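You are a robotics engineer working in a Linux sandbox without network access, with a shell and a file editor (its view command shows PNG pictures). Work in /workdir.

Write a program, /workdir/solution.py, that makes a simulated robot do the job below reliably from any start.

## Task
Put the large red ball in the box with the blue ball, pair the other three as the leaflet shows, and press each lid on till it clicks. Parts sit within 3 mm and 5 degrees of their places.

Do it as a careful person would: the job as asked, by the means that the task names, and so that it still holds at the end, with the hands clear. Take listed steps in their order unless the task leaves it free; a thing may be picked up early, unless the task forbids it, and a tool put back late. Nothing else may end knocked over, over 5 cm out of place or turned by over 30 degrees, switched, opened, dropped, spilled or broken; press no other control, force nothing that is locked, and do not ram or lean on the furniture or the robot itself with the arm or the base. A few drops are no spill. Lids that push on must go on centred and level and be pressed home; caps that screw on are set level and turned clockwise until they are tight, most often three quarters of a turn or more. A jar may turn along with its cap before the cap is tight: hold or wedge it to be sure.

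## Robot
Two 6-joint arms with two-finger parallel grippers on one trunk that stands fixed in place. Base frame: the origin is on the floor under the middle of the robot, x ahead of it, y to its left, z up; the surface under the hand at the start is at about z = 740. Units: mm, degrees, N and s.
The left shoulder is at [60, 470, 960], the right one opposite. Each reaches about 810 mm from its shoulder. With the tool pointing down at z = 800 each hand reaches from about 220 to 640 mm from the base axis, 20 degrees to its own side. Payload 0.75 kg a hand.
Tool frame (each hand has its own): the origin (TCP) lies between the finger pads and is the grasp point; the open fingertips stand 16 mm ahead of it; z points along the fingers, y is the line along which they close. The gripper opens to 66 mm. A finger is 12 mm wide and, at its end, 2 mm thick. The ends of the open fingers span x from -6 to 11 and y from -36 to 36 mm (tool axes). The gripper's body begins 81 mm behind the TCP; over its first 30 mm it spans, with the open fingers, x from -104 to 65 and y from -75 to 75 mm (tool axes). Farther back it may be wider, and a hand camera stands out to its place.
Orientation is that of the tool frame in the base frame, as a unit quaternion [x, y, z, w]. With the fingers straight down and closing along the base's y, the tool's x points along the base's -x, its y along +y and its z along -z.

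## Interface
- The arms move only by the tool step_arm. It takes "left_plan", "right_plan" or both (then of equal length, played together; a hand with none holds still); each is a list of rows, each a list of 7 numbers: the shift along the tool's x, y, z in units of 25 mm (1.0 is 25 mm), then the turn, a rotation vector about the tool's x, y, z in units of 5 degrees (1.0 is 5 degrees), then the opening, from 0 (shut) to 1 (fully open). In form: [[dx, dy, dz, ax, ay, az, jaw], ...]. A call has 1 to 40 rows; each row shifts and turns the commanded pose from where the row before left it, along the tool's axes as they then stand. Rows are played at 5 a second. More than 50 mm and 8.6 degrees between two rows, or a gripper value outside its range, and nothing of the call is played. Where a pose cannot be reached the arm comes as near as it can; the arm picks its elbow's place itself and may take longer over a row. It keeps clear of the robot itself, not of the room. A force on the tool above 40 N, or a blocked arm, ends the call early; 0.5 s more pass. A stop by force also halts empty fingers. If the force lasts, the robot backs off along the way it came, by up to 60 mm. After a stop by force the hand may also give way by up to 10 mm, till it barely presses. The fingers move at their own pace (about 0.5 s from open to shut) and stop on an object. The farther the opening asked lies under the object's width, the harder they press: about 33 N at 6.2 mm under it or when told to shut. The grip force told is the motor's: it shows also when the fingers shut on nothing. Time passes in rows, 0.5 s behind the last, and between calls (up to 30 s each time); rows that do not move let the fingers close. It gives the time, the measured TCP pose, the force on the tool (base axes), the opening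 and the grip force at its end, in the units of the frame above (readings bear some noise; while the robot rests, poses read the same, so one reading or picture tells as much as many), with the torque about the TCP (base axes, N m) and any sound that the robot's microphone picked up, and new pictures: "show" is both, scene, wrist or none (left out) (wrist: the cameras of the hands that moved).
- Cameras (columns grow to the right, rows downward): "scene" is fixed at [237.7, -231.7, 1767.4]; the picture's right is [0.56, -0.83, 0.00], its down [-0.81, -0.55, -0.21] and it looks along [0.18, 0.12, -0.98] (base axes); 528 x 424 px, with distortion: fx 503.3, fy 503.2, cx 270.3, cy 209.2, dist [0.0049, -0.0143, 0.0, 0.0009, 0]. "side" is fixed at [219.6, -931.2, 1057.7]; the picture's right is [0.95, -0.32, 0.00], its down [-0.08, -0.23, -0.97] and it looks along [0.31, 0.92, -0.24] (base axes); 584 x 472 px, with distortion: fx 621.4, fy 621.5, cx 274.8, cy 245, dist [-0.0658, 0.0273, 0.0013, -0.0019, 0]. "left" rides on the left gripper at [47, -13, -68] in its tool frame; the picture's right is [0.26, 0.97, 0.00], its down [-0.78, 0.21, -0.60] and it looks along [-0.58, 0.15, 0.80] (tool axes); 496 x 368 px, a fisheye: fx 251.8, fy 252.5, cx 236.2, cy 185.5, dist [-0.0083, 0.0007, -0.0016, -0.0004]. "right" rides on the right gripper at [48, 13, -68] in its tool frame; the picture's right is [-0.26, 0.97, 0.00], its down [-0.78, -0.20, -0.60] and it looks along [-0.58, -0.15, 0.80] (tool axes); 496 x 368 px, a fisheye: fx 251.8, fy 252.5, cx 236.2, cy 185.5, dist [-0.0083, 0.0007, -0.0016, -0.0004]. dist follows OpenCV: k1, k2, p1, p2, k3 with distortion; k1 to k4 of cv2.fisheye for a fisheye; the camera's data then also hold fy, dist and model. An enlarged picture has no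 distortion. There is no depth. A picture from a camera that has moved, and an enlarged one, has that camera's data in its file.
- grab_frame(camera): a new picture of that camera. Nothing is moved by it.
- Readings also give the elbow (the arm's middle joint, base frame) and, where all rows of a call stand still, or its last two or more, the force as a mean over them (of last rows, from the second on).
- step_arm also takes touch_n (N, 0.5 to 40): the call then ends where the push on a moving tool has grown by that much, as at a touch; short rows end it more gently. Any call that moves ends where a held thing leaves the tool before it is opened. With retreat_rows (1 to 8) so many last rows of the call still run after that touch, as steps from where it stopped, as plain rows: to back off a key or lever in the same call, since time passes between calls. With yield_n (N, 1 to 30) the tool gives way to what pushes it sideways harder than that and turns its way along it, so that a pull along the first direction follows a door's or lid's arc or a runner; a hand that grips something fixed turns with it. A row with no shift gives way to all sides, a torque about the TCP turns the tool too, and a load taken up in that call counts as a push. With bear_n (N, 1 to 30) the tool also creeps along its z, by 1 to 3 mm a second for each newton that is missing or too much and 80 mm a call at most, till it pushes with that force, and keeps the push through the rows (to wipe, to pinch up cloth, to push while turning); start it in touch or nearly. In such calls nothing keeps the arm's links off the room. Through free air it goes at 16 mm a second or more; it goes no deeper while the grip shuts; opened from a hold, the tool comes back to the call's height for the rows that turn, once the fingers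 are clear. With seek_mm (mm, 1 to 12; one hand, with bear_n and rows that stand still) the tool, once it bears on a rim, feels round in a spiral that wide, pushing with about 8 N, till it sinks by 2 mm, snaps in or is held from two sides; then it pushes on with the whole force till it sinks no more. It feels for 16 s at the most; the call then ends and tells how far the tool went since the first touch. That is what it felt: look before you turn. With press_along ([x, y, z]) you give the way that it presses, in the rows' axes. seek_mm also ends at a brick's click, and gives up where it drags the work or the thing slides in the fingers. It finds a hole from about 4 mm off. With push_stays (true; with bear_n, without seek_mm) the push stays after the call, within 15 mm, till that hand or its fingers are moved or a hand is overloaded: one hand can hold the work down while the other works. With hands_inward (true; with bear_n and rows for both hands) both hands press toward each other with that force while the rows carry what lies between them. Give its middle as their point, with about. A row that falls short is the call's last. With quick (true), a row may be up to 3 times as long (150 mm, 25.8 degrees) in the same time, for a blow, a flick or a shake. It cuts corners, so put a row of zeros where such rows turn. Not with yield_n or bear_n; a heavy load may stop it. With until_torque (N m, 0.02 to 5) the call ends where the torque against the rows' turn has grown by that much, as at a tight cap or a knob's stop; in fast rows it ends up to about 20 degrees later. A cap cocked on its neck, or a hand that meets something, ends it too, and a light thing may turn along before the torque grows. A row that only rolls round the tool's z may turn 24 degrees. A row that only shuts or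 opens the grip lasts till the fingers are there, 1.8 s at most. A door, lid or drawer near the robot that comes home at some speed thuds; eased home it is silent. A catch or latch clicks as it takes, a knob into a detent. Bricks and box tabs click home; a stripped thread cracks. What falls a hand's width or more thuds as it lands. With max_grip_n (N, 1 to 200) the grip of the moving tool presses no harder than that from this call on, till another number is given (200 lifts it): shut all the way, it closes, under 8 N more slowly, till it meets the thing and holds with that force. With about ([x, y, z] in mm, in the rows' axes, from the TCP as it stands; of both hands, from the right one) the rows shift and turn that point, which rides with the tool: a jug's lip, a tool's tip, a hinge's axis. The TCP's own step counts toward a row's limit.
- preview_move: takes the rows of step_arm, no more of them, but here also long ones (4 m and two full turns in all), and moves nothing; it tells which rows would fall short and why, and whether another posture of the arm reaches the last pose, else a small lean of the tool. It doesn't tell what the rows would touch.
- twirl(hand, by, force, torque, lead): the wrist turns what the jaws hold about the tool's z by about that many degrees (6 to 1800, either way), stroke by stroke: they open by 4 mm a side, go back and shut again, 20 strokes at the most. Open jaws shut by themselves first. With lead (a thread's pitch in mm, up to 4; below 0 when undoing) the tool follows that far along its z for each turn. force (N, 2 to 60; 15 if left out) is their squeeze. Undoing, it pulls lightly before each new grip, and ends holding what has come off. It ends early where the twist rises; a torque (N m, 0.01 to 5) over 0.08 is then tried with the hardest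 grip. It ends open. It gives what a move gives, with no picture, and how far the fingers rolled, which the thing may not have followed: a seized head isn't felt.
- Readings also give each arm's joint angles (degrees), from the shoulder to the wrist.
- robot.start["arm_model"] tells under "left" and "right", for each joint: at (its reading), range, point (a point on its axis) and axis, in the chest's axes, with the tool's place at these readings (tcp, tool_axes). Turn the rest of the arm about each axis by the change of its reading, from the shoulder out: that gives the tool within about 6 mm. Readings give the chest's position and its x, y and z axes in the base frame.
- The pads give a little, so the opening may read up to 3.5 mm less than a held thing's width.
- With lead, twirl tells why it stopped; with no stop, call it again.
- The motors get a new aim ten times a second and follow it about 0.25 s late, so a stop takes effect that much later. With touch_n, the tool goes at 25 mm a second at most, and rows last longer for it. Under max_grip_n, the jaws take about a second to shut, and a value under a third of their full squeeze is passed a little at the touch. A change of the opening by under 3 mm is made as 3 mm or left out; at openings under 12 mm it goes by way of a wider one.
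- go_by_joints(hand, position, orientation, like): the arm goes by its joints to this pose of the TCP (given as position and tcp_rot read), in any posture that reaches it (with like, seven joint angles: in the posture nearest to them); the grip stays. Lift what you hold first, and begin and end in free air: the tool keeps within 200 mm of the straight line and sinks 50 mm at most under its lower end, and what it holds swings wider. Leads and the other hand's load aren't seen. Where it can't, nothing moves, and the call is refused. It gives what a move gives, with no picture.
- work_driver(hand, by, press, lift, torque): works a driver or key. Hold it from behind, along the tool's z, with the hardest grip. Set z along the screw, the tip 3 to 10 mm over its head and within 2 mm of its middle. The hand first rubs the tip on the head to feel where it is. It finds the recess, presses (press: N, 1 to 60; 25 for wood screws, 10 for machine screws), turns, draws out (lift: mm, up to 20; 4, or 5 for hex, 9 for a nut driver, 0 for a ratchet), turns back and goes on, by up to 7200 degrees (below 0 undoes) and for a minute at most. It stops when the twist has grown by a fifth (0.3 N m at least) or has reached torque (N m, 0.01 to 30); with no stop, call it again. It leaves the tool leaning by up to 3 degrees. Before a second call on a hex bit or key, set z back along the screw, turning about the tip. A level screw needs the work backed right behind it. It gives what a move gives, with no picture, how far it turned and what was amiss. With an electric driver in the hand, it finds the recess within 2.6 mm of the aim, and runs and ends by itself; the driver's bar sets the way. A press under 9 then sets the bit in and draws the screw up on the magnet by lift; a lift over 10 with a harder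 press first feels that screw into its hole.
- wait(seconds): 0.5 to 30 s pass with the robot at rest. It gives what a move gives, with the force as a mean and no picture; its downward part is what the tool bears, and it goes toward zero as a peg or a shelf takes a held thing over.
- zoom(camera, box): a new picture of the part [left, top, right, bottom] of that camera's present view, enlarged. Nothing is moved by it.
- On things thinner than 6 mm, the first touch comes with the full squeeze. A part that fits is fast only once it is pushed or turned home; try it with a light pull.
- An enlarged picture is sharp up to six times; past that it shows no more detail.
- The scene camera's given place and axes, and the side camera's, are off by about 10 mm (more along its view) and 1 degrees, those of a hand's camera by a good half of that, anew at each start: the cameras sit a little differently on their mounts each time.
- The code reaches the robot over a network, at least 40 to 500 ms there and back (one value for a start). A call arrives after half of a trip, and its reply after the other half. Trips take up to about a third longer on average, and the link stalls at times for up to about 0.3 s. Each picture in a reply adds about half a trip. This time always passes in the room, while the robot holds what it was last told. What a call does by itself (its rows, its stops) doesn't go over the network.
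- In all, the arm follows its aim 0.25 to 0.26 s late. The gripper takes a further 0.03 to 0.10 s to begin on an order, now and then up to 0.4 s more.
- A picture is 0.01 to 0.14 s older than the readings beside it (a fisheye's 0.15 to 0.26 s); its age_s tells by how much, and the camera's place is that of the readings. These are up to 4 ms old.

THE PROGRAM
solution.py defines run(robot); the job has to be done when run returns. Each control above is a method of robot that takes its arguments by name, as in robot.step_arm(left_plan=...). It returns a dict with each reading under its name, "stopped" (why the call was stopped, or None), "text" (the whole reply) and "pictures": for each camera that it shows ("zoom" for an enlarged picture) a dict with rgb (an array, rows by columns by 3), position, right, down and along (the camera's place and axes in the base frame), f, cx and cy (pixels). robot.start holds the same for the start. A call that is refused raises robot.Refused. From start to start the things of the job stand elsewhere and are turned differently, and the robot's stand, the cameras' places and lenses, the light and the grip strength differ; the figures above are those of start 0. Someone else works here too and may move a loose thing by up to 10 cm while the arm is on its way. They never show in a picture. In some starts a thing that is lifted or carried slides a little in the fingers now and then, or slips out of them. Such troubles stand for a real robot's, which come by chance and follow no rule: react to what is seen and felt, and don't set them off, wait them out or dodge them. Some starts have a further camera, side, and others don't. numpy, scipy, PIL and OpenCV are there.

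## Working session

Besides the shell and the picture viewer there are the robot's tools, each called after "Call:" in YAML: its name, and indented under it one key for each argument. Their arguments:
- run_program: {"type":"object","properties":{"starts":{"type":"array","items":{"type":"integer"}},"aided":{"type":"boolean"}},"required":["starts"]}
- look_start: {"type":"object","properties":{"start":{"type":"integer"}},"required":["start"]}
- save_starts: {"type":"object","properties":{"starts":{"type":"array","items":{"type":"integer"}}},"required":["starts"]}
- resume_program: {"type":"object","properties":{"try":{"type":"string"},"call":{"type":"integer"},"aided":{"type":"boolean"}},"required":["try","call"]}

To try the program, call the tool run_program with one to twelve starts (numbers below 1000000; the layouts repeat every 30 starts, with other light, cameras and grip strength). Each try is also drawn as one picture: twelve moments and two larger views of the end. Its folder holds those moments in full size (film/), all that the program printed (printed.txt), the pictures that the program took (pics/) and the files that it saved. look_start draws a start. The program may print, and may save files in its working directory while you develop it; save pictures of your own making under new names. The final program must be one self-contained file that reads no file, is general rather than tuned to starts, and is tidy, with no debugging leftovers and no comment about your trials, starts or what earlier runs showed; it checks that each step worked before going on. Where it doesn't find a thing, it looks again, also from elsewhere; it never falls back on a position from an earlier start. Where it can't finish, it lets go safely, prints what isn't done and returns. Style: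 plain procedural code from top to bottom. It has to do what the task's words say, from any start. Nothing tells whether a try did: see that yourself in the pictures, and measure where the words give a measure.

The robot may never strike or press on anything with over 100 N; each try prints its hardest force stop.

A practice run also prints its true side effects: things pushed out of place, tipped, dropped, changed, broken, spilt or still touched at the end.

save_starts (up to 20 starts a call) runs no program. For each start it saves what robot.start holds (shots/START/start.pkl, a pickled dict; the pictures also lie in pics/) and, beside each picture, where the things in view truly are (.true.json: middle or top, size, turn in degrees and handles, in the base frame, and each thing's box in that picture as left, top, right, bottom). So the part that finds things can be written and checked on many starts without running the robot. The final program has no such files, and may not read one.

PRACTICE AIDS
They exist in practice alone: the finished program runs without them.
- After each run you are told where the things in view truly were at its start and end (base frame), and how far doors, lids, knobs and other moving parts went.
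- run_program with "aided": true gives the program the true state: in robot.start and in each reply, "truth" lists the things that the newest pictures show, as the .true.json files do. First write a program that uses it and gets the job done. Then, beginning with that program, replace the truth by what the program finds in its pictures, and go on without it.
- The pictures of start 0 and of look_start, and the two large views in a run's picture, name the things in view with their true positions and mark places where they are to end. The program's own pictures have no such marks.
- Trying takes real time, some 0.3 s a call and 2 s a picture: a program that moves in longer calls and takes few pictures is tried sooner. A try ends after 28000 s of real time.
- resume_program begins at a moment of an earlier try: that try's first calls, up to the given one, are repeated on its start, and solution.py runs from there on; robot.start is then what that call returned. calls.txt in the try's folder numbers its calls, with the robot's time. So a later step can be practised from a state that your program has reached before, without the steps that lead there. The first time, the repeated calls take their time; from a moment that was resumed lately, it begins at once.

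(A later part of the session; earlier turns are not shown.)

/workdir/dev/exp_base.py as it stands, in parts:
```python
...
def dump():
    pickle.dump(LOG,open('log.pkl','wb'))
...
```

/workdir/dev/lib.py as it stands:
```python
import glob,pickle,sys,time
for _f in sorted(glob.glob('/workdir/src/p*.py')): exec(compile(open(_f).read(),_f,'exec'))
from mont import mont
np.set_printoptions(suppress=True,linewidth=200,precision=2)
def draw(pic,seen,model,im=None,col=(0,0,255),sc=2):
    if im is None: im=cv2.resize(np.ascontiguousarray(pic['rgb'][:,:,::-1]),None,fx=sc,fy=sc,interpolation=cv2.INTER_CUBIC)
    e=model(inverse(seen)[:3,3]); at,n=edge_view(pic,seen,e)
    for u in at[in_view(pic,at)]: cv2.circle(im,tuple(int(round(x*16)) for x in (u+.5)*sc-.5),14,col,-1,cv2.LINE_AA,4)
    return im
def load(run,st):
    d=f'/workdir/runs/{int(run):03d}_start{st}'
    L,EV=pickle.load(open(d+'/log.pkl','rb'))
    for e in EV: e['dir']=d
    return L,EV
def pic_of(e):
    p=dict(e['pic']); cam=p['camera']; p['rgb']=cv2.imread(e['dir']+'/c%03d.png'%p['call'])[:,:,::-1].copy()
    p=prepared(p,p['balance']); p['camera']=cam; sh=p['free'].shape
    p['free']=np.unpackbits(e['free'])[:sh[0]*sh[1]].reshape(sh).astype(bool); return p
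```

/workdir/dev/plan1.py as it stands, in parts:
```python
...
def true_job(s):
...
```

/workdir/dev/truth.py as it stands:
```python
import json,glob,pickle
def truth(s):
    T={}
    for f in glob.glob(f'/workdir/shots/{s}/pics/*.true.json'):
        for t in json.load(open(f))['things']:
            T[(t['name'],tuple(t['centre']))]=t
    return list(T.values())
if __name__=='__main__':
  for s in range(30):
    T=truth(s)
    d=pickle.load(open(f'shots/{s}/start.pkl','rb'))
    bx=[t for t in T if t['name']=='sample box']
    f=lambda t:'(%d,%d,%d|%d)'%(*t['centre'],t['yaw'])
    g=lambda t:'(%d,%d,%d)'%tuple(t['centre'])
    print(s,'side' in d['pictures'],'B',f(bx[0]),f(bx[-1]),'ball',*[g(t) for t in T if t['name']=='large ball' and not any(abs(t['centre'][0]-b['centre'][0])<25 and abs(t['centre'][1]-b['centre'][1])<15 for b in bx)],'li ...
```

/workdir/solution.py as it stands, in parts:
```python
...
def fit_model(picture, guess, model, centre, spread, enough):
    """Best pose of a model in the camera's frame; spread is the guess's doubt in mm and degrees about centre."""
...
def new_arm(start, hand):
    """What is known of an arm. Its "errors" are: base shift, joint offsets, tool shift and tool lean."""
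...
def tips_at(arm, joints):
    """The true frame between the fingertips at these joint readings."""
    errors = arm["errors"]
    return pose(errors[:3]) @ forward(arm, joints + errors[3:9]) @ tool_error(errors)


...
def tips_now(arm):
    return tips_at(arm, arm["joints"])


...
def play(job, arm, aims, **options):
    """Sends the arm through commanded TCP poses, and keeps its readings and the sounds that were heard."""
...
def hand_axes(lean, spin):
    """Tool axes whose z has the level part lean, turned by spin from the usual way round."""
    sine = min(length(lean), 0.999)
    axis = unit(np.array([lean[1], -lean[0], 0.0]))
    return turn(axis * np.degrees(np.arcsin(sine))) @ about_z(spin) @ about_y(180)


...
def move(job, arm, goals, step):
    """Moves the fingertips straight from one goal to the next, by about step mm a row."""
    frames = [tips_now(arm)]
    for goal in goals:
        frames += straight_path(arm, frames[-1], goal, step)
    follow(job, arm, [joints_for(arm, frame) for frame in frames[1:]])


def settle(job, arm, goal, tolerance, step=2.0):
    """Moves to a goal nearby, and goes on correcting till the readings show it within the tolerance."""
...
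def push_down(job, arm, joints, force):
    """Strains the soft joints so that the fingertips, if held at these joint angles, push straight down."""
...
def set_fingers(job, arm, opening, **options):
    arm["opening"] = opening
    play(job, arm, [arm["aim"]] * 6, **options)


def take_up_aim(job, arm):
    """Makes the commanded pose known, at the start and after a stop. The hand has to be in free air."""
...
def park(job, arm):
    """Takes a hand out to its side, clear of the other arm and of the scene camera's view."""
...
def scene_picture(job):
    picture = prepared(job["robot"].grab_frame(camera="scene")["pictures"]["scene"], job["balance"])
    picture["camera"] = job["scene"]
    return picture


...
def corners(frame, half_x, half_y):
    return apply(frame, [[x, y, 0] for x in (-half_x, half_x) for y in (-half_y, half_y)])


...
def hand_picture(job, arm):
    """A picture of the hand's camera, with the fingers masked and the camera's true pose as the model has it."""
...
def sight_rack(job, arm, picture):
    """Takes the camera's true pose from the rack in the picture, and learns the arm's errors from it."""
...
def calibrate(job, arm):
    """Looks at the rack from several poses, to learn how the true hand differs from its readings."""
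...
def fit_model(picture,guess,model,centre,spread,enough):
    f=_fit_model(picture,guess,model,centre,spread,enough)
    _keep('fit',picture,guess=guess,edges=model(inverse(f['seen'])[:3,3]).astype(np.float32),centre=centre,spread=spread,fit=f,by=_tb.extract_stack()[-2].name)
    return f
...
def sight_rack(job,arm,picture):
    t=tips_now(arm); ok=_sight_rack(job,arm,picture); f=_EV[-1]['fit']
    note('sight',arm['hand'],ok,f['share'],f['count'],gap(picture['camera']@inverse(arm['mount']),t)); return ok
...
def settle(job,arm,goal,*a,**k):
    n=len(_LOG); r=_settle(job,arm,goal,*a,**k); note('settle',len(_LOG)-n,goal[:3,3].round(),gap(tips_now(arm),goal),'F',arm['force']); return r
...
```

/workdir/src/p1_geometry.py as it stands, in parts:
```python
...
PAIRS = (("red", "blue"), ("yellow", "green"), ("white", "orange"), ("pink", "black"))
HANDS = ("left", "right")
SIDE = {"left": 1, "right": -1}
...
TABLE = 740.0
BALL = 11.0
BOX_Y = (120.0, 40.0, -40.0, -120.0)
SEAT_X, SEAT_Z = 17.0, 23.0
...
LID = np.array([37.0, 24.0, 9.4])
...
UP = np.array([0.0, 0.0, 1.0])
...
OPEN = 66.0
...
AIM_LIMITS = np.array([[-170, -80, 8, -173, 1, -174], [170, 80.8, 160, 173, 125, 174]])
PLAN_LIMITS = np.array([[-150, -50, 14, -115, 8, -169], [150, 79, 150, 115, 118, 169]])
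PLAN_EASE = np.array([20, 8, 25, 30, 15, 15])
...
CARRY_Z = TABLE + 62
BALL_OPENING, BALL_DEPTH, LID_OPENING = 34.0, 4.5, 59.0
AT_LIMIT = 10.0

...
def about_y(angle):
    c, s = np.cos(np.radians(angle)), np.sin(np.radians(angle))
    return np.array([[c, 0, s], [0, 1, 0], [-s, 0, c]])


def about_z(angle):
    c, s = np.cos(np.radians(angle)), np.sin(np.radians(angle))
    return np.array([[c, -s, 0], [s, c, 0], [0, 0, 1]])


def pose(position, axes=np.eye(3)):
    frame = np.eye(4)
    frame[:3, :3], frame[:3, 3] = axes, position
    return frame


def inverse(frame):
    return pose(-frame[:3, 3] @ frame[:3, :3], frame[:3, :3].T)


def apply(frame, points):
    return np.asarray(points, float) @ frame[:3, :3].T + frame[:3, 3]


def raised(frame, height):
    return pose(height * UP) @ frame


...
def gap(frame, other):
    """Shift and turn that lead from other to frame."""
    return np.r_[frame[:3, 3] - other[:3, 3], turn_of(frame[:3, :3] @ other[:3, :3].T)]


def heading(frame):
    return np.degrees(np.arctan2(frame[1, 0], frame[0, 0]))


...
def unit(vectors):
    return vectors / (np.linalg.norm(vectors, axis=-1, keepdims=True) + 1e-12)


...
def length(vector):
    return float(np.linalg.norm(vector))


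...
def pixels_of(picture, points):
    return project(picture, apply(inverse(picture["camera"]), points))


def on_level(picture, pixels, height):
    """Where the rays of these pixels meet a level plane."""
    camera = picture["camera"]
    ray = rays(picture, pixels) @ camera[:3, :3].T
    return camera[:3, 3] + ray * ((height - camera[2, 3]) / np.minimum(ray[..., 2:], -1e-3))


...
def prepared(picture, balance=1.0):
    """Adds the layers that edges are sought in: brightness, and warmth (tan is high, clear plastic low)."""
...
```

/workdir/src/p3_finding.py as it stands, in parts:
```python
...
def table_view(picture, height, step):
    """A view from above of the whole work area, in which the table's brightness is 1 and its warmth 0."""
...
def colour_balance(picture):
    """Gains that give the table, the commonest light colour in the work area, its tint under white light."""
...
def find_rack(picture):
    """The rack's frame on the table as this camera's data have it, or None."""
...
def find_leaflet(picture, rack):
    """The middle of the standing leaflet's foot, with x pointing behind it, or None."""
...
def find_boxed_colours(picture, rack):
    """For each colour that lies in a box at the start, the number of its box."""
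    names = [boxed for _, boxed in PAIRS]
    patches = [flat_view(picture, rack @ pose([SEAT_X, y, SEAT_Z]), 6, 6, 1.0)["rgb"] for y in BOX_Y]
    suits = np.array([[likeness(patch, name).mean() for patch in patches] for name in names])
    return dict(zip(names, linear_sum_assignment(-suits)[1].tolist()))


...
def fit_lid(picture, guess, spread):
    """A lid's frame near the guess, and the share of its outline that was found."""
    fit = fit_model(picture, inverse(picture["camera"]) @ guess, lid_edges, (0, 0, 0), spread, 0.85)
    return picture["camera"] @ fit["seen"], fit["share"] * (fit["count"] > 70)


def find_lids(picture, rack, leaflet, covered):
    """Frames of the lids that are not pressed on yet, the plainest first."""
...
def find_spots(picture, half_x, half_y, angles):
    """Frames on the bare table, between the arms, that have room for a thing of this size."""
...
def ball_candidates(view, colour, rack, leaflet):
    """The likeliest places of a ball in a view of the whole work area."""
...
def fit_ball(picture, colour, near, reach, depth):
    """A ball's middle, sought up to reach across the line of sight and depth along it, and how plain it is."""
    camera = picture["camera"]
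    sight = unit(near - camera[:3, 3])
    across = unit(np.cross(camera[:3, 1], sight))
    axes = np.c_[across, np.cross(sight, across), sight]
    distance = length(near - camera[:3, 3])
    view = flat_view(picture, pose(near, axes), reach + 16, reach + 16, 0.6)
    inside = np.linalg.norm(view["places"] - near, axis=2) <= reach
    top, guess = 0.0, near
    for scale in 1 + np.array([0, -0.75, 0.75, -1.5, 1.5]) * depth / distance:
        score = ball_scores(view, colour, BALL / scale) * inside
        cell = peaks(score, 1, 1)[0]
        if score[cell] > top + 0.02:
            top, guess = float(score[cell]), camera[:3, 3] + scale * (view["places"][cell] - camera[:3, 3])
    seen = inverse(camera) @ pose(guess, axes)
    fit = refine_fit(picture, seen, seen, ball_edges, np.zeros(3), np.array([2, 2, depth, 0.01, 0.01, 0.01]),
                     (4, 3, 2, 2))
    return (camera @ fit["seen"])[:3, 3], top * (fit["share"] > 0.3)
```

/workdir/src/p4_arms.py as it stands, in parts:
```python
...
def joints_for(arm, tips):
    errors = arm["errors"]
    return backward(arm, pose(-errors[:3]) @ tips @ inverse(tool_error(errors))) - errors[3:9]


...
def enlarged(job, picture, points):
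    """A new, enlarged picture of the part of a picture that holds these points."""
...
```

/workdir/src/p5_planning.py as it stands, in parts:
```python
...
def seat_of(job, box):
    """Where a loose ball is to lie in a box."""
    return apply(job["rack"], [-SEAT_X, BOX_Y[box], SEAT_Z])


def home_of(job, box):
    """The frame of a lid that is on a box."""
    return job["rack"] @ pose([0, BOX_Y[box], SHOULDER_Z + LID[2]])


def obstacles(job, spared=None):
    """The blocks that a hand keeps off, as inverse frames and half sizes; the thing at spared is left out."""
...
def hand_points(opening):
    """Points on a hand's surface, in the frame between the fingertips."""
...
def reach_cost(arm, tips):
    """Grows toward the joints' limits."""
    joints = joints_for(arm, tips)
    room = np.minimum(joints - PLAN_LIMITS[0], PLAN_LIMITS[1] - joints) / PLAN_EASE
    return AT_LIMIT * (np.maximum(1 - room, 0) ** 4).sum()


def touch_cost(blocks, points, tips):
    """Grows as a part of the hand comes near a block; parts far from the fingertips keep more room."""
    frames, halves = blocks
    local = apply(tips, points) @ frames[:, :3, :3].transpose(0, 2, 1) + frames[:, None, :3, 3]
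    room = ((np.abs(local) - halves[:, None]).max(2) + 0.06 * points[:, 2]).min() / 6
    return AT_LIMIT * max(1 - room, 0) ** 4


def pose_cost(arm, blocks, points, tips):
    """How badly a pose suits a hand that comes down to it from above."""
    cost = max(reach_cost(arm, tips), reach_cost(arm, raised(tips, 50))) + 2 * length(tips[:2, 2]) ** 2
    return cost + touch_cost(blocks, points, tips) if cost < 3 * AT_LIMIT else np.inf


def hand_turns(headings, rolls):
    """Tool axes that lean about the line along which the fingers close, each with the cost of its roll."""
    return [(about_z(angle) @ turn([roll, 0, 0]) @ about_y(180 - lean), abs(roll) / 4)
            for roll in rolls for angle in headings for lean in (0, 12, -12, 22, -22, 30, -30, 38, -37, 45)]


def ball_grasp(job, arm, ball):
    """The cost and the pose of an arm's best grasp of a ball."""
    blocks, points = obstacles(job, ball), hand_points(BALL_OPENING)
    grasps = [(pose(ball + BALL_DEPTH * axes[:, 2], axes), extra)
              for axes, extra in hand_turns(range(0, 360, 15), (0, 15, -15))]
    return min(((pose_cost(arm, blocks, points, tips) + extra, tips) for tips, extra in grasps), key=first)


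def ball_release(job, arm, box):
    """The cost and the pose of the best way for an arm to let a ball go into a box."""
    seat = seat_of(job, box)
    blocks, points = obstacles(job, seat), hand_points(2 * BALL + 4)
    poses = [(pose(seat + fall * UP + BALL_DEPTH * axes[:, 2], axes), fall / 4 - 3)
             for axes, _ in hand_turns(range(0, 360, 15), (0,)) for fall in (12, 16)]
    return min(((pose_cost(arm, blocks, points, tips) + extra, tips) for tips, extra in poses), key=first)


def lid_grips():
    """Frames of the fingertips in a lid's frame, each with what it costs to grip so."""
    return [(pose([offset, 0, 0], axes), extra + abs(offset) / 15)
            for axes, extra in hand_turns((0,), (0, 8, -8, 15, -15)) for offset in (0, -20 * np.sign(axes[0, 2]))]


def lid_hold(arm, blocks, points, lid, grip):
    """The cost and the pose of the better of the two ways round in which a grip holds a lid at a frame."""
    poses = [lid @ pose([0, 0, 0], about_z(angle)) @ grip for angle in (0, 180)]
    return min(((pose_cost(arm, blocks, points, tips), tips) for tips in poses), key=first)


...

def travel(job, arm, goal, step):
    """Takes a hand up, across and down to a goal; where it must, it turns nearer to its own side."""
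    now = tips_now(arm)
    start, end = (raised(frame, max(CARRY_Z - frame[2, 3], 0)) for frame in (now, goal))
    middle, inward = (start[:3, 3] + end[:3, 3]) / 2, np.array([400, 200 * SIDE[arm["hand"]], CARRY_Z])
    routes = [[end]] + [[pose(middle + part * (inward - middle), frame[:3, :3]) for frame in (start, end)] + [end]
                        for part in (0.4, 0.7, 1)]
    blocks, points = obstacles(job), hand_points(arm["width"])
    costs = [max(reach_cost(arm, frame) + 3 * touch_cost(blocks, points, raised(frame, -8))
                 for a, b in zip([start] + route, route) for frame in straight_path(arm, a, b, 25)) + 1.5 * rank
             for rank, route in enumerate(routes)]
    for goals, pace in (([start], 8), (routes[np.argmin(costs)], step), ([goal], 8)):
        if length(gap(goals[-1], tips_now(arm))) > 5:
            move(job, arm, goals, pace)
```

```bash
cd /workdir && python3 - <<'E'
def swap(s,a,b,new):
    i=s.index(a); j=s.index(b,i+1) if b else len(s); return s[:i]+new+s[j:]
s=open('src/p5_planning.py').read()
s=swap(s,"def pose_cost","def travel",'''def pose_cost(arm, blocks, points, tips):
    """How badly a pose suits a hand that comes down to it from above."""
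    cost = reach_cost(arm, tips)
    if cost > 8 * AT_LIMIT:
        return np.inf
    return max(cost, reach_cost(arm, raised(tips, 50))) + touch_cost(blocks, points, tips)


def grip_of(shape):
    """The fingertips' frame in a thing's frame; a shape is (heading, lean, roll, shift along the heading, rise)."""
    angle, lean, roll, shift, rise = shape
    axes = about_z(angle - 90) @ about_y(roll) @ about_z(90) @ about_y(180 - lean)
    return pose(about_z(angle) @ [shift, 0, rise], axes)


def shape_cost(shape, most_rise):
    parts = np.abs(shape[1:]) / [56, 24, 33, most_rise]
    return parts ** 2 @ [1.5, 12, 3, 4] + AT_LIMIT * (parts ** 12).sum()


def shapes_of(headings, rolls=(0,), shifts=(0,)):
    """Shapes whose hand leans about the line along which the fingers close."""
    return [np.array([angle, lean, roll, -np.sign(lean) * shift, 0.0]) for roll in rolls for shift in shifts
            for angle in headings for lean in (0, 12, -12, 22, -22, 30, -30, 38, -37, 44)]


def best_shape(cost, shapes, freedom):
    """The cost and the shape of the best of some shapes; where none is easy, they are varied by the freedom."""
    ranked = sorted(((cost(shape), shape) for shape in shapes), key=first)[:4]
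    if ranked[0][0] > 2.5:
        random = np.random.default_rng(0)
        for i in range(len(ranked)):
            for scale in np.geomspace(1, 0.15, 150):
                shape = ranked[i][1] + scale * random.normal(size=5) * freedom
                ranked[i] = min(ranked[i], (cost(shape), shape), key=first)
    return min(ranked, key=first)


def ball_tips(ball, shape):
    return pose(ball) @ grip_of(shape) @ pose([0, 0, BALL_DEPTH])


def ball_grasp(job, arm, ball, spared):
    """The cost and the pose of an arm's best hold on a ball that lies at this place."""
    blocks, points = obstacles(job, spared), hand_points(BALL_OPENING)
    cost, shape = best_shape(lambda one: pose_cost(arm, blocks, points, ball_tips(ball, one)) + shape_cost(one, 3),
                             shapes_of(range(0, 360, 15)), (10, 5, 6, 0, 1))
    return cost, ball_tips(ball, shape)


def ball_release(job, arm, box):
    """The cost and the pose of an arm's best way to let a ball go into a box, from the height of its rim."""
    ball = seat_of(job, box) + 12 * UP
    blocks, points = obstacles(job, ball), hand_points(2 * BALL + 4)
    cost, shape = best_shape(lambda one: pose_cost(arm, blocks, points, ball_tips(ball, one)) + shape_cost(one, 7),
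                             shapes_of(range(0, 360, 15)), (10, 5, 0, 0, 2))
    return cost, ball_tips(ball, shape)


def lid_grasp(job, arm, lid):
    """The cost and the pose of an arm's best hold on a lid, whatever is to come after."""
    blocks, points = obstacles(job, lid[:3, 3]), hand_points(LID_OPENING)
    cost, shape = best_shape(lambda one: pose_cost(arm, blocks, points, lid @ grip_of(one)) + shape_cost(one, 6),
                             shapes_of((0, 180), (0, 8, -8), (0, 20)), (0, 5, 4, 6, 2))
    return cost, lid @ grip_of(shape)


def lid_hold(arm, blocks, points, lid, grip):
    """The cost and the pose of the better of the two ways round in which a grip holds a lid at a frame."""
    poses = [lid @ pose([0, 0, 0], about_z(angle)) @ grip for angle in (0, 180)]
    return min(((pose_cost(arm, blocks, points, tips), tips) for tips in poses), key=first)


def lid_holds(job, lid, spared):
    """For both hands and all the grips with which a lid can be put on, the costs and poses at this frame."""
    blocks, points = obstacles(job, spared), hand_points(LID_OPENING)
    costs, holds = [], []
    for arm in job["arms"].values():
        for shape in shapes_of((0,), (0,), (0, 18)):
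            cost, tips = lid_hold(arm, blocks, points, lid, grip_of(shape))
            costs.append(cost + shape_cost(shape, 6) / 2)
            holds.append((arm, tips))
    return np.array(costs), holds


def lid_press(job, arm, box):
    """The cost and the pose of an arm's best way to set its shut fingers on the middle of a box's lid."""
    top = raised(home_of(job, box), LID[2])
    blocks, points = obstacles(job, home_of(job, box)[:3, 3]), hand_points(0)
    cost, shape = best_shape(lambda one: pose_cost(arm, blocks, points, top @ grip_of(one)) + 2 * shape_cost(one, 1)
                             + reach_cost(arm, raised(top, -40) @ grip_of(one)), shapes_of(range(0, 360, 15)),
                             (10, 5, 0, 0, 0))
    return cost, top @ grip_of(shape) @ pose([-4.9 * np.sign(shape[1]), 0, 0])


''')
open('src/p5_planning.py','w').write(s)
s=open('src/p1_geometry.py').read()
s=s.replace("[150, 79, 150,","[150, 80, 150,").replace("34.0, 4.5, 59.0","33.0, 4.5, 58.0")
open('src/p1_geometry.py','w').write(s)
E
cat > dev/plan2.py <<'E'
import sys; sys.path.insert(0,'/workdir/dev')
from plan1 import *
def why(job,arm,tips,opening,spared,c):
    frames,halves=obstacles(job,spared);points=hand_points(opening)
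    local = apply(tips, points) @ frames[:, :3, :3].transpose(0, 2, 1) + frames[:, None, :3, 3]
    room=((np.abs(local) - halves[:, None]).max(2) + 0.06 * points[:, 2]);b,p=np.unravel_index(room.argmin(),room.shape)
    print('   %.1f'%c,arm['hand'],'z',tips[:3,2],'roll %.0f'%np.degrees(np.arcsin(tips[2,1])),tips[:3,3]-spared,'q',joints_for(arm,tips).round(),'reach %.1f %.1f'%(reach_cost(arm,tips),reach_cost(arm,raised(tips,50))),'room %.1f'%room.min(),halves[b],points[p].round())
for s,i in ((15,2),(26,3),(7,0)):
    job=true_job(s);b=job['balls'][i];print(s,b)
    for h in HANDS:
        t0=time.time();c,t=ball_grasp(job,job['arms'][h],b,b)
        if c<99: why(job,job['arms'][h],t,33,b,c)
print(time.time()-t0)
for s,i in ((16,1),(17,0),(24,2),(20,3)):
    job=true_job(s);job['balls']={};l=job['lids'][i];print(s,l[:3,3],heading(l))
    for h in HANDS:
        t0=time.time();c,t=lid_grasp(job,job['arms'][h],l)
        if c<99: why(job,job['arms'][h],t,58,l[:3,3],c)
print(time.time()-t0)
job=true_job(4)
for b in range(4):
    for h in HANDS:
        c,t=lid_press(job,job['arms'][h],b)
        if c<20: why(job,job['arms'][h],t,0,home_of(job,b)[:3,3],c)
E
python3 dev/plan2.py
```

```text
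15 [641.  48. 751.]
   4.1 left z [ 0.57 -0.4  -0.71] roll -3 [ 2.58 -1.82 -2.7 ] q [-36.  77.  37.   2.  21.  -7.] reach 2.0 0.0 room 3.8 [36.  3. 30.] [ 37. -43. -75.]
26 [619.  34. 751.]
   6.2 left z [ 0.51 -0.36 -0.78] roll 11 [ 2.31 -1.61 -2.07] q [-39.  77.  36.   5.  29. 156.] reach 1.1 0.0 room 2.5 [ 3. 23. 30.] [ -93.  -26. -117.]
7 [608. -59. 751.]
   1.2 right z [ 0.42  0.33 -0.85] roll 3 [ 1.87  1.49 -3.65] q [37. 75. 36.  2. 37.  3.] reach 0.2 0.0 room 3.7 [2000. 2000.  100.] [  5. -18.   0.]
0.30565643310546875
16 [570.  -37.  749.4] -91.99999999999999
   3.3 right z [ 0.07  0.56 -0.83] roll -4 [ -0.45 -12.88   2.82] q [ 32.  76.  34.  33.  52. -74.] reach 0.7 0.0 room 3.3 [ 62.2 165.    8. ] [ 6. 33. -6.]
17 [578.  -30.  749.4] -69.0
   14.0 left z [ 0.26 -0.59 -0.77] roll 2 [-5.6  14.58  3.5 ] q [-38.  79.  31. -30.  38.  50.] reach 5.0 0.1 room 0.7 [ 9.  9. 11.] [ 13. -48. -40.]
24 [ 715.  -180.   749.4] 167.0
   6.5 right z [ 0.67 -0.03 -0.74] roll -9 [-23.07   5.33   2.19] q [  32.   77.   37.  -40.   37. -105.] reach 1.3 0.0 room 3.6 [2000. 2000.  100.] [-5. 31.  0.]
20 [ 624.  -119.   749.4] 86.0
   2.7 right z [ 0.14  0.55 -0.83] roll 7 [ -0.81 -11.61   1.29] q [22. 76. 35. 35. 52. 97.] reach 0.5 0.0 room 4.3 [2000. 2000.  100.] [ -5. -31.   0.]
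0.26714158058166504
   0.1 left z [ 0.2  -0.05 -0.98] roll 0 [ 4.63 -1.24 10.42] q [-41.  69.  36.   6.  64. 152.] reach 0.0 0.0 room 7.5 [ 9.  9. 11.] [-5. -2.  0.]
   10.2 right z [ 0.48  0.56 -0.68] roll 0 [ 2.17  2.52 13.  ] q [49. 74. 37.  0. 21. -0.] reach 0.1 0.0 room 6.8 [ 9.  9. 11.] [ 5. -2.  0.]
   0.9 left z [ 0.35 -0.35 -0.87] roll 0 [ 3.   -3.   11.85] q [-45.  69.  41.  -0.  40.   1.] reach 0.0 0.0 room 6.8 [ 9.  9. 11.] [5. 2. 0.]
   0.9 right z [ 0.35  0.35 -0.87] roll 0 [ 3.    3.   11.85] q [45. 69. 41.  0. 40. -1.] reach 0.0 0.0 room 6.8 [ 9.  9. 11.] [ 5. -2.  0.]
   10.3 left z [ 0.48 -0.56 -0.68] roll 0 [ 2.16 -2.52 13.  ] q [-49.  74.  37.  -1.  21.   1.] reach 0.1 0.0 room 6.8 [ 9.  9. 11.] [5. 2. 0.]
   0.1 right z [ 0.2   0.05 -0.98] roll 0 [ 4.63  1.24 10.42] q [  41.   69.   36.   -6.   64. -152.] reach 0.0 0.0 room 7.5 [ 9.  9. 11.] [-5.  2.  0.]
   0.0 right z [-0.  0. -1.] roll 0 [0.  0.  9.4] q [  33.   65.   42.    0.   72. -147.] reach 0.0 0.0 room 6.8 [ 9.  9. 11.] [ 5. -2.  0.]
```

```bash
cd /workdir && cat > src/p6_job.py <<'E'


# ---------------------------------------------------------------- searching

def views(job):
    """Pictures of the work area: first the scene camera's and then, while more are asked for, the hands'."""
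    for arm in job["arms"].values():
        park(job, arm)
    job["overview"] = scene_picture(job)
    yield job["overview"]
    for arm in job["arms"].values():
        side = SIDE[arm["hand"]]
        set_fingers(job, arm, OPEN)
        for ahead, aside in ((-130, 280), (-110, 30), (30, 220)):
            place = np.array([job["rack"][0, 3] + ahead, side * aside, TABLE + 130])
            travel(job, arm, pose(place, hand_axes(0.4 * unit(place - arm["shoulder"])[:2], -170 * side)), 30)
            yield hand_picture(job, arm)
        park(job, arm)


def resting_place(job, picture, ball):
    """Where, on its line of sight, a ball lies: in a box, on the rack's plate or on the table."""
    for height, half_x, half_y, across in ((SEAT_Z, 30, 165, 17), (8 + BALL, 75, 165, 40)):
        place = on_level(picture, pixels_of(picture, ball), TABLE + height)
        x, y, _ = apply(inverse(job["rack"]), place)
        if -half_x < x < min(half_x, 50) and abs(y) < half_y and abs(y % 80 - 40) <= across:
            return place
    return on_level(picture, pixels_of(picture, ball), TABLE + BALL + 1.5)


def seek_ball(job, colour):
    """A ball's place, or None. The places of the other loose things are brought up to date too."""
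    for picture in views(job):
        view = table_view(picture, BALL + 4, 1.25)
        if picture["name"] == "scene":
            job["lids"] = find_lids(picture, job["rack"], job["leaflet"], job["covered"])
            job["balls"] = {other: place for other, _ in PAIRS if other != colour
                            for place in ball_candidates(view, other, job["rack"], job["leaflet"])[:1]}
        fits = [fit_ball(enlarged(job, picture, corners(pose(place), 30, 30)), colour, place, 4, 3)
                for place in ball_candidates(view, colour, job["rack"], job["leaflet"])]
        plainness, ball = max(fits, key=first, default=(0, None))
        if plainness > 0.3:
            job["balls"][colour] = resting_place(job, picture, ball)
            return job["balls"][colour]
    return None


def seek_lids(job):
    """Finds the lids that are not pressed on yet."""
    job["lids"] = []
    for picture in views(job):
        for lid in find_lids(picture, job["rack"], job["leaflet"], job["covered"]):
            if all(length(lid[:2, 3] - other[:2, 3]) > 40 for other in job["lids"]):
                job["lids"].append(lid)
            if len(job["lids"]) + len(job["covered"]) == len(BOX_Y):
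                return


# ---------------------------------------------------------------- handling

def choose_arm(job, arm):
    """Gets the other arm out of this one's way."""
    for other in job["arms"].values():
        if other is not arm:
            park(job, other)


def grip(job, arm, width):
    """Shuts the fingers on a thing of this width, and lifts it."""
    arm["taken_at"] = tips_now(arm)
    set_fingers(job, arm, 0)
    check_grip(arm, width)
    move(job, arm, [raised(arm["taken_at"], 25)], 5)
    check_grip(arm, width)


def check_grip(arm, width):
    if not width - 5 < arm["width"] < width + 2.5:
        raise RuntimeError(f"{arm['hand']} hand: the fingers are {arm['width']:.0f} mm apart, not {width:.0f}")


def let_go(job, arm, opening):
    """Opens the fingers just enough, and lifts the hand away."""
    set_fingers(job, arm, opening)
    move(job, arm, [raised(tips_now(arm), 25)], 4)


def set_down(job, arm, tips):
    travel(job, arm, raised(tips, 12), 20)
    move(job, arm, [tips], 2)
    settle(job, arm, tips, 3)
    let_go(job, arm, arm["width"] + 9)


def recover(job):
    """After trouble: lifts the hands clear, and puts what they still hold back where it was taken."""
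    for arm in job["arms"].values():
        holding = arm["opening"] == 0 and arm["width"] > 8
        if holding and length(gap(tips_now(arm), arm["taken_at"])) < 6:
            let_go(job, arm, arm["width"] + 9)
            holding = False
        if arm["lost"]:
            play(job, arm, [raised(arm["aim"], height) for height in range(0, 45, 5)])
            take_up_aim(job, arm)
        if holding and arm["width"] > 8:
            set_down(job, arm, arm["taken_at"])


def attempt(job, step, *arguments):
    """Carries out a step; after trouble the hands are made ready for another go."""
    try:
        step(job, *arguments)
    except (RuntimeError, job["robot"].Refused) as trouble:
        print(f"Trying again: {trouble}")
        recover(job)


def nearest_spots(job, half_x, half_y, angles, count):
    """Free frames on the table, the handiest for both arms."""
    spots = find_spots(job["overview"], half_x, half_y, angles)
    if not spots:
        raise RuntimeError("there is no free place on the table")
    return sorted(spots, key=lambda spot: length(spot[:2, 3] - [330, 0]))[:5 * count:5]


# ---------------------------------------------------------------- the balls

def sight_ball(picture, colour, near, reach, depth):
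    plainness, ball = fit_ball(picture, colour, near, reach, depth)
    if plainness < 0.12:
        raise RuntimeError(f"the {colour} ball is not where it was")
    return ball


def pick_ball(job, arm, colour, grasp):
    choose_arm(job, arm)
    set_fingers(job, arm, 50)
    travel(job, arm, raised(grasp, 35), 30)
    ball = job["balls"].pop(colour)
    around = pose(-ball) @ grasp
    ball = sight_ball(hand_picture(job, arm), colour, ball, 10, 4)
    set_fingers(job, arm, BALL_OPENING)
    move(job, arm, [raised(pose(ball) @ around, 20), pose(ball) @ around], 4)
    for _ in range(4):
        ball = sight_ball(hand_picture(job, arm), colour, ball, 5, 1.5)
        miss = apply(inverse(tips_now(arm)), ball) - inverse(around)[:3, 3]
        if (np.abs(miss) < [1.3, 2, 1.5]).all():
            break
        settle(job, arm, pose(ball) @ around, 1)
    grip(job, arm, 2 * BALL)


def put_ball(job, arm, colour, box, release):
    """Lets the held ball go when the hand's camera shows it over its seat."""
    travel(job, arm, raised(release, 12), 20)
    target = seat_of(job, box) + 0.5 * job["rack"][:3, 0]
    for height in (12, 0, 0, 0):
        picture = hand_picture(job, arm)
        if not sight_rack(job, arm, picture):
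            raise RuntimeError(f"{arm['hand']} hand: its camera does not find the rack")
        tips = picture["camera"] @ inverse(arm["mount"])
        miss = (target - sight_ball(picture, colour, apply(tips, [0, 0, -BALL_DEPTH]), 6, 1.5)) * [1, 1, 0]
        if height == 0 and length(miss) < 1.3:
            break
        release[:2, 3] = tips_now(arm)[:2, 3] + miss[:2]
        settle(job, arm, raised(release, height), 1.5 if height else 0.8)
        settle(job, arm, release, 0.8)
    check_grip(arm, 2 * BALL)
    let_go(job, arm, 2 * BALL + 4)


def carry_ball(job, colour, box):
    """Takes a ball to its box, or, if no arm reaches both, to a place where the other arm can take it over."""
    arms, ball = list(job["arms"].values()), job["balls"][colour]
    grasps = [ball_grasp(job, arm, ball, ball) for arm in arms]
    releases = [ball_release(job, arm, box) for arm in arms]
    chosen = int(np.argmin([grasp[0] + min(release[0], DETOUR) for grasp, release in zip(grasps, releases)]))
    if grasps[chosen][0] > 3 * AT_LIMIT:
        raise RuntimeError(f"the {colour} ball is out of reach")
    if releases[chosen][0] < DETOUR:
        pick_ball(job, arms[chosen], colour, grasps[chosen][1])
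        put_ball(job, arms[chosen], colour, box, releases[chosen][1])
    else:
        holds = min(([ball_grasp(job, arm, spot[:3, 3] + BALL * UP, ball) for arm in arms]
                     for spot in nearest_spots(job, 28, 28, (0,), 6)), key=lambda both: both[0][0] + both[1][0])
        pick_ball(job, arms[chosen], colour, grasps[chosen][1])
        set_down(job, arms[chosen], holds[chosen][1])


def pair_ball(job, colour, box):
    """Works on a ball till it is seen in its seat."""
    for tries_left in range(7, -1, -1):
        ball = seek_ball(job, colour)
        if ball is not None and length(ball - seat_of(job, box)) < 3:
            job["paired"].add(box)
        if ball is None or box in job["paired"] or not tries_left:
            return
        attempt(job, carry_ball, colour, box)


# ---------------------------------------------------------------- the lids

def sight_lid(picture, near, spread):
    lid, share = fit_lid(picture, near, spread)
    if share < 0.3:
        raise RuntimeError("a lid is not where it was")
    return lid


def sight_held_lid(arm, picture, held):
    """The fingertips' frame in the frame of the lid that they hold."""
    tips = picture["camera"] @ inverse(arm["mount"])
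    return inverse(sight_lid(picture, tips @ inverse(held), (2, 1, 2, 2.5, 3, 2))) @ tips


def pick_lid(job, arm, lid, grasp):
    """Picks a lid up, and gives the fingertips' frame in the lid's."""
    choose_arm(job, arm)
    set_fingers(job, arm, OPEN)
    travel(job, arm, raised(grasp, 40), 30)
    job["lids"] = [other for other in job["lids"] if other is not lid]
    held = inverse(lid) @ grasp
    lid = sight_lid(hand_picture(job, arm), lid, (4, 4, 2, 0.5, 0.5, 3))
    set_fingers(job, arm, LID_OPENING)
    move(job, arm, [raised(lid @ held, 20), lid @ held], 4)
    settle(job, arm, sight_lid(hand_picture(job, arm), lid, (2, 2, 1, 0.3, 0.3, 2)) @ held, 2)
    grip(job, arm, 2 * LID[1])
    return sight_held_lid(arm, hand_picture(job, arm), held)


def put_lid(job, arm, box, held, goal):
    """Lowers the held lid over the neck of a box; if it meets the rim instead, it is lifted and aimed anew."""
    home = goal @ inverse(held)
    travel(job, arm, raised(goal, 16), 20)
    for _ in range(12):
        picture = hand_picture(job, arm)
        if not sight_rack(job, arm, picture):
            raise RuntimeError(f"{arm['hand']} hand: its camera does not find the rack")
        check_grip(arm, 2 * LID[1])
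        held = sight_held_lid(arm, picture, held)
        miss = gap(raised(home, 11), tips_now(arm) @ inverse(held))
        if length(miss[:2]) > 0.9 or abs(miss[2]) > 2 or length(miss[3:]) > 1.5:
            settle(job, arm, raised(home @ held, 11), 0.6)
            continue
        move(job, arm, [raised(home @ held, -1.5)], 1.5)
        if gap(tips_now(arm), home @ held)[2] < 2.2:
            let_go(job, arm, LID_OPENING - 2)
            return
        move(job, arm, [raised(home @ held, 13)], 2)
    raise RuntimeError("a lid does not go on its box")


def press_lid(job, box):
    """Presses on the middle of the lid that sits on a box, harder and harder till it clicks."""
    home = home_of(job, box)
    plans = [(*lid_press(job, arm, box), arm) for arm in job["arms"].values()]
    _, top, arm = min(plans, key=lambda plan: plan[0] + length(gap(tips_now(plan[2]), home)[:3]) / 300)
    choose_arm(job, arm)
    travel(job, arm, raised(top, 15), 25)
    miss = gap(sight_lid(hand_picture(job, arm), home, (1.5, 1.5, 2, 1.5, 1.5, 1.5)), home)
    if length(miss[:2]) > 3 or miss[2] > 4 or length(miss[3:]) > 4.5:
        raise RuntimeError("a lid does not sit on its box")
    set_fingers(job, arm, 0)
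    settle(job, arm, raised(top, 6), 2)
    clicks = job["clicks"]
    move(job, arm, [top], 1.5)
    for force in (8, 13, 18, 23, 28):
        push_down(job, arm, joints_for(arm, top), force)
        if job["clicks"] > clicks:
            job["covered"].add(box)
            break
    push_down(job, arm, arm["joints"], 0)
    move(job, arm, [raised(top, 25)], 4)
    if box not in job["covered"]:
        raise RuntimeError("a lid did not click")


def carry_lid(job, boxes):
    """Takes a lid to one of these boxes, or, if no grip suits both places, to a place where it is gripped anew."""
    picks = [lid_holds(job, lid, lid[:3, 3]) for lid in job["lids"]]
    homes = [lid_holds(job, home_of(job, box), None)[0] for box in boxes]
    costs = np.array([[min((pick + home).min(), DETOUR) for home in homes] for pick, _ in picks])
    i, j = min(zip(*linear_sum_assignment(costs)), key=lambda ij: costs[ij] - 3 * min(picks[ij[0]][0].min(), DETOUR))
    lid, box = job["lids"][i], boxes[j]
    if costs[i, j] < DETOUR:
        arm, grasp = picks[i][1][np.argmin(picks[i][0] + homes[j])]
    else:
        cost, grasp, arm = min(((*lid_grasp(job, arm, lid), arm) for arm in job["arms"].values()), key=first)
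        if cost > 3 * AT_LIMIT:
            raise RuntimeError("a lid is out of reach")
    held = pick_lid(job, arm, lid, grasp)
    blocks, points = obstacles(job), hand_points(LID_OPENING)
    cost, goal = lid_hold(arm, blocks, points, home_of(job, box), held)
    if cost < DETOUR:
        put_lid(job, arm, box, held, goal)
        press_lid(job, box)
        return
    plans = []
    for spot in nearest_spots(job, LID[0] + 10, LID[1] + 12, range(0, 180, 30), 50):
        cost, goal = lid_hold(arm, blocks, points, raised(spot, LID[2]), held)
        plans.append((cost + min((lid_holds(job, raised(spot, LID[2]), None)[0] + homes[j]).min(), DETOUR), goal))
    set_down(job, arm, min(plans, key=first)[1])


def close_boxes(job):
    """Works on the lids till each box that holds its pair has clicked shut."""
    for _ in range(16):
        boxes = sorted(job["paired"] - job["covered"])
        if not boxes:
            return
        seek_lids(job)
        if not job["lids"]:
            return
        attempt(job, carry_lid, boxes)


# ---------------------------------------------------------------- the job

def set_up(job):
    """Finds the rack, which all places are counted from, and calibrates the cameras and arms on it."""
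    for arm in job["arms"].values():
        take_up_aim(job, arm)
        park(job, arm)
    raw = job["robot"].grab_frame(camera="scene")["pictures"]["scene"]
    job["balance"] = colour_balance(raw)
    picture = dict(prepared(raw, job["balance"]), name="scene")
    rack = find_rack(picture)
    if rack is None:
        raise RuntimeError("the rack is not in view")
    close = enlarged(job, picture, corners(rack, 75, 170))
    seen = fit_model(close, inverse(close["camera"]) @ rack, rack_edges, (0, 0, 20), (2, 2, 12, 0.7, 0.7, 0.5),
                     0.5)["seen"]
    job["rack"] = pose([*rack[:2, 3], TABLE], about_z(heading(rack)))
    job["scene"] = picture["camera"] = close["camera"] = job["rack"] @ inverse(seen)
    job["leaflet"] = find_leaflet(picture, job["rack"])
    job["box_of"] = find_boxed_colours(close, job["rack"])
    for arm in job["arms"].values():
        calibrate(job, arm)
        park(job, arm)


def run(robot):
    job = dict(robot=robot, arms={hand: new_arm(robot.start, hand) for hand in HANDS}, clicks=0, balls={}, lids=[],
               box_of={}, paired=set(), covered=set())
    try:
        set_up(job)
        for colour, boxed in PAIRS:
            pair_ball(job, colour, job["box_of"][boxed])
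        close_boxes(job)
    except (RuntimeError, robot.Refused) as trouble:
        print(f"Giving up: {trouble}")
    try:
        recover(job)
        for arm in job["arms"].values():
            park(job, arm)
    except (RuntimeError, robot.Refused) as trouble:
        print(f"The hands could not be drawn back: {trouble}")
    for colour, boxed in PAIRS:
        if job["box_of"].get(boxed) not in job["paired"]:
            print(f"Not done: the {colour} ball is not in its place beside the {boxed} one.")
        if job["box_of"].get(boxed) not in job["covered"]:
            print(f"Not done: no lid has clicked on the box with the {boxed} ball.")
E
python3 - <<'E'
s=open('/workdir/src/p1_geometry.py').read()
s=s.replace("AT_LIMIT = 10.0","AT_LIMIT, DETOUR = 10.0, 5.0")
open('/workdir/src/p1_geometry.py','w').write(s)
s=open('/workdir/src/p3_finding.py').read()
s=s.replace('''    return (camera @ fit["seen"])[:3, 3], top * (fit["share"] > 0.3)''','''    return top * (fit["share"] > 0.3), (camera @ fit["seen"])[:3, 3]''')
s=s.replace('''"""A ball's middle, sought up to reach across the line of sight and depth along it, and how plain it is."""''','''"""How plainly a ball shows, and its middle; it is sought up to reach across the line of sight, depth along it."""''')
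open('/workdir/src/p3_finding.py','w').write(s)
E
cat > dev/hook.py <<'E'


# ---- development logging
import pickle as _pk, time as _tm, traceback as _tb
np.set_printoptions(suppress=True, linewidth=200, precision=1)
_LOG=[]; _NOTES=[]; _EV=[]; _JOB={}
def note(*a): _NOTES.append('[%d] '%len(_LOG)+' '.join(' '.join((('%.2f'%x if isinstance(x,float) else str(x)) for x in a)).split()).replace('[ ','['))
_print=print
def print(*a): note('PRINT',*a); _print(*[str(x)[:110] for x in a])
class _Proxy:
    def __init__(s,r): s._r=r; s.start=r.start; s.Refused=r.Refused
    def __getattr__(s,n):
        def call(**k):
            r=getattr(s._r,n)(**k)
            for p in (r.get('pictures') or {}).values(): p['call']=len(_LOG)+1; cv2.imwrite('c%03d.png'%p['call'],p['rgb'][:,:,::-1])
            _LOG.append((n,k,{a:b for a,b in r.items() if a!='pictures'}))
            extra=[l for l in r['text'].split('\n') if not l.startswith(('left_','right_','chest','time','truth','taken')) and 'joints allow' not in l and 'times; it' not in l and l]
            if extra: note('TEXT',extra)
            return r
        return call
def _keep(kind,picture,**k):
    _EV.append(dict(kind=kind,n=len(_LOG),pic={a:b for a,b in picture.items() if a not in('rgb','colour','layers','free')},free=np.packbits(picture['free']),**k))
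def _wrap(name,after=None,before=None):
    f=globals()[name]
    def g(*a,**k):
        b=before(*a) if before else None
        r=f(*a,**k)
        if after: after(r,b,*a)
        return r
    globals()[name]=g
_wrap('fit_model',lambda f,b,picture,guess,model,centre,spread,enough:_keep('fit',picture,guess=guess,edges=model(inverse(f['seen'])[:3,3]).astype(np.float32),centre=centre,spread=spread,fit=f,by=_tb.extract_stack()[-3].name))
def _a(r,b,picture,colour,near,reach,depth):
    _keep('ball',picture,colour=colour,near=near,reach=reach,depth=depth,ball=r[1] if r[0]>0 else None,plain=r[0]); note('  ball',colour,float(r[0]),near.round(),r[1]-near)
_wrap('fit_ball',_a)
_wrap('fit_lid',lambda r,b,picture,guess,spread:note('  lid',float(r[1]),r[0][:3,3].round(),gap(inverse(guess)@r[0],np.eye(4))))
_wrap('find_lids',lambda r,b,picture,rack,leaflet,covered:_keep('lids',picture,rack=rack,leaflet=leaflet,covered=set(covered),lids=r))
def _a(ok,t,job,arm,picture):
    f=_EV[-1]['fit']; note('  sight',ok,float(f['share']),f['count'],gap(picture['camera']@inverse(arm['mount']),t))
_wrap('sight_rack',_a,lambda job,arm,p:tips_now(arm))
_wrap('settle',lambda r,n,job,arm,goal,*a:note('  settle',len(_LOG)-n,gap(tips_now(arm),goal)),lambda *a:len(_LOG))
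def _a(r,b,job,arm,goals,step):
    if step<=2 and _tb.extract_stack()[-3].name!='settle' or length(arm['force'])>6: note('  moved',_tb.extract_stack()[-3].name,goals[-1][2,3].round(),gap(tips_now(arm),goals[-1]),'F',arm['force'])
_wrap('move',_a)
_wrap('push_down',lambda r,b,job,arm,q,F:F and note('  push',F,arm['force'],gap(tips_now(arm),tips_at(arm,q))[:3]))
_wrap('calibrate',lambda r,b,job,arm:note('CAL',arm['hand'],arm['errors']))
_wrap('grip',lambda r,b,job,arm,w:note('  grip',arm['width'],_LOG[-1][2][arm['hand']+'_grasp_force']))
def _a(r,b,job): _JOB.update(job); note('SETUP',job['rack'][:2,3],heading(job['rack']),job['box_of'],None if job['leaflet'] is None else job['leaflet'][:2,3])
_wrap('set_up',_a)
for _n in ('pick_ball','put_ball','pick_lid','put_lid','set_down'):
    _wrap(_n,None,lambda job,arm,*a,_n=_n:note(_n.upper(),arm['hand'],*[x for x in a if isinstance(x,(str,int))],a[-1][:3,3].round(),(a[-1][:2,2]*10).round(),'q',joints_for(arm,a[-1]).round()))
_wrap('press_lid',None,lambda job,box:note('PRESS',box))
_wrap('seek_ball',lambda r,b,job,c:note('SEEK',c,None if r is None else (r.round(),r-seat_of(job,job['box_of'][dict(PAIRS)[c]]))))
_wrap('seek_lids',lambda r,b,job:note('LIDS',*[np.r_[l[:3,3],heading(l)].round() for l in job['lids']]))
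_run=run
def run(robot):
    t=_tm.process_time()
    try: _run(_Proxy(robot))
    finally:
        note('cpu',_tm.process_time()-t); _JOB.pop('robot',0)
        _pk.dump((_LOG,_EV),open('log.pkl','wb')); _pk.dump(_JOB,open('job.pkl','wb')); open('notes.txt','w').write('\n'.join(_NOTES).replace('array','')+'\n')
E
cat > dev/build.sh <<'E'
cd /workdir; cat src/p*.py "$@" > solution.py; python3 -m py_compile solution.py
E
sh dev/build.sh dev/hook.py
```

```text
(no output)
```

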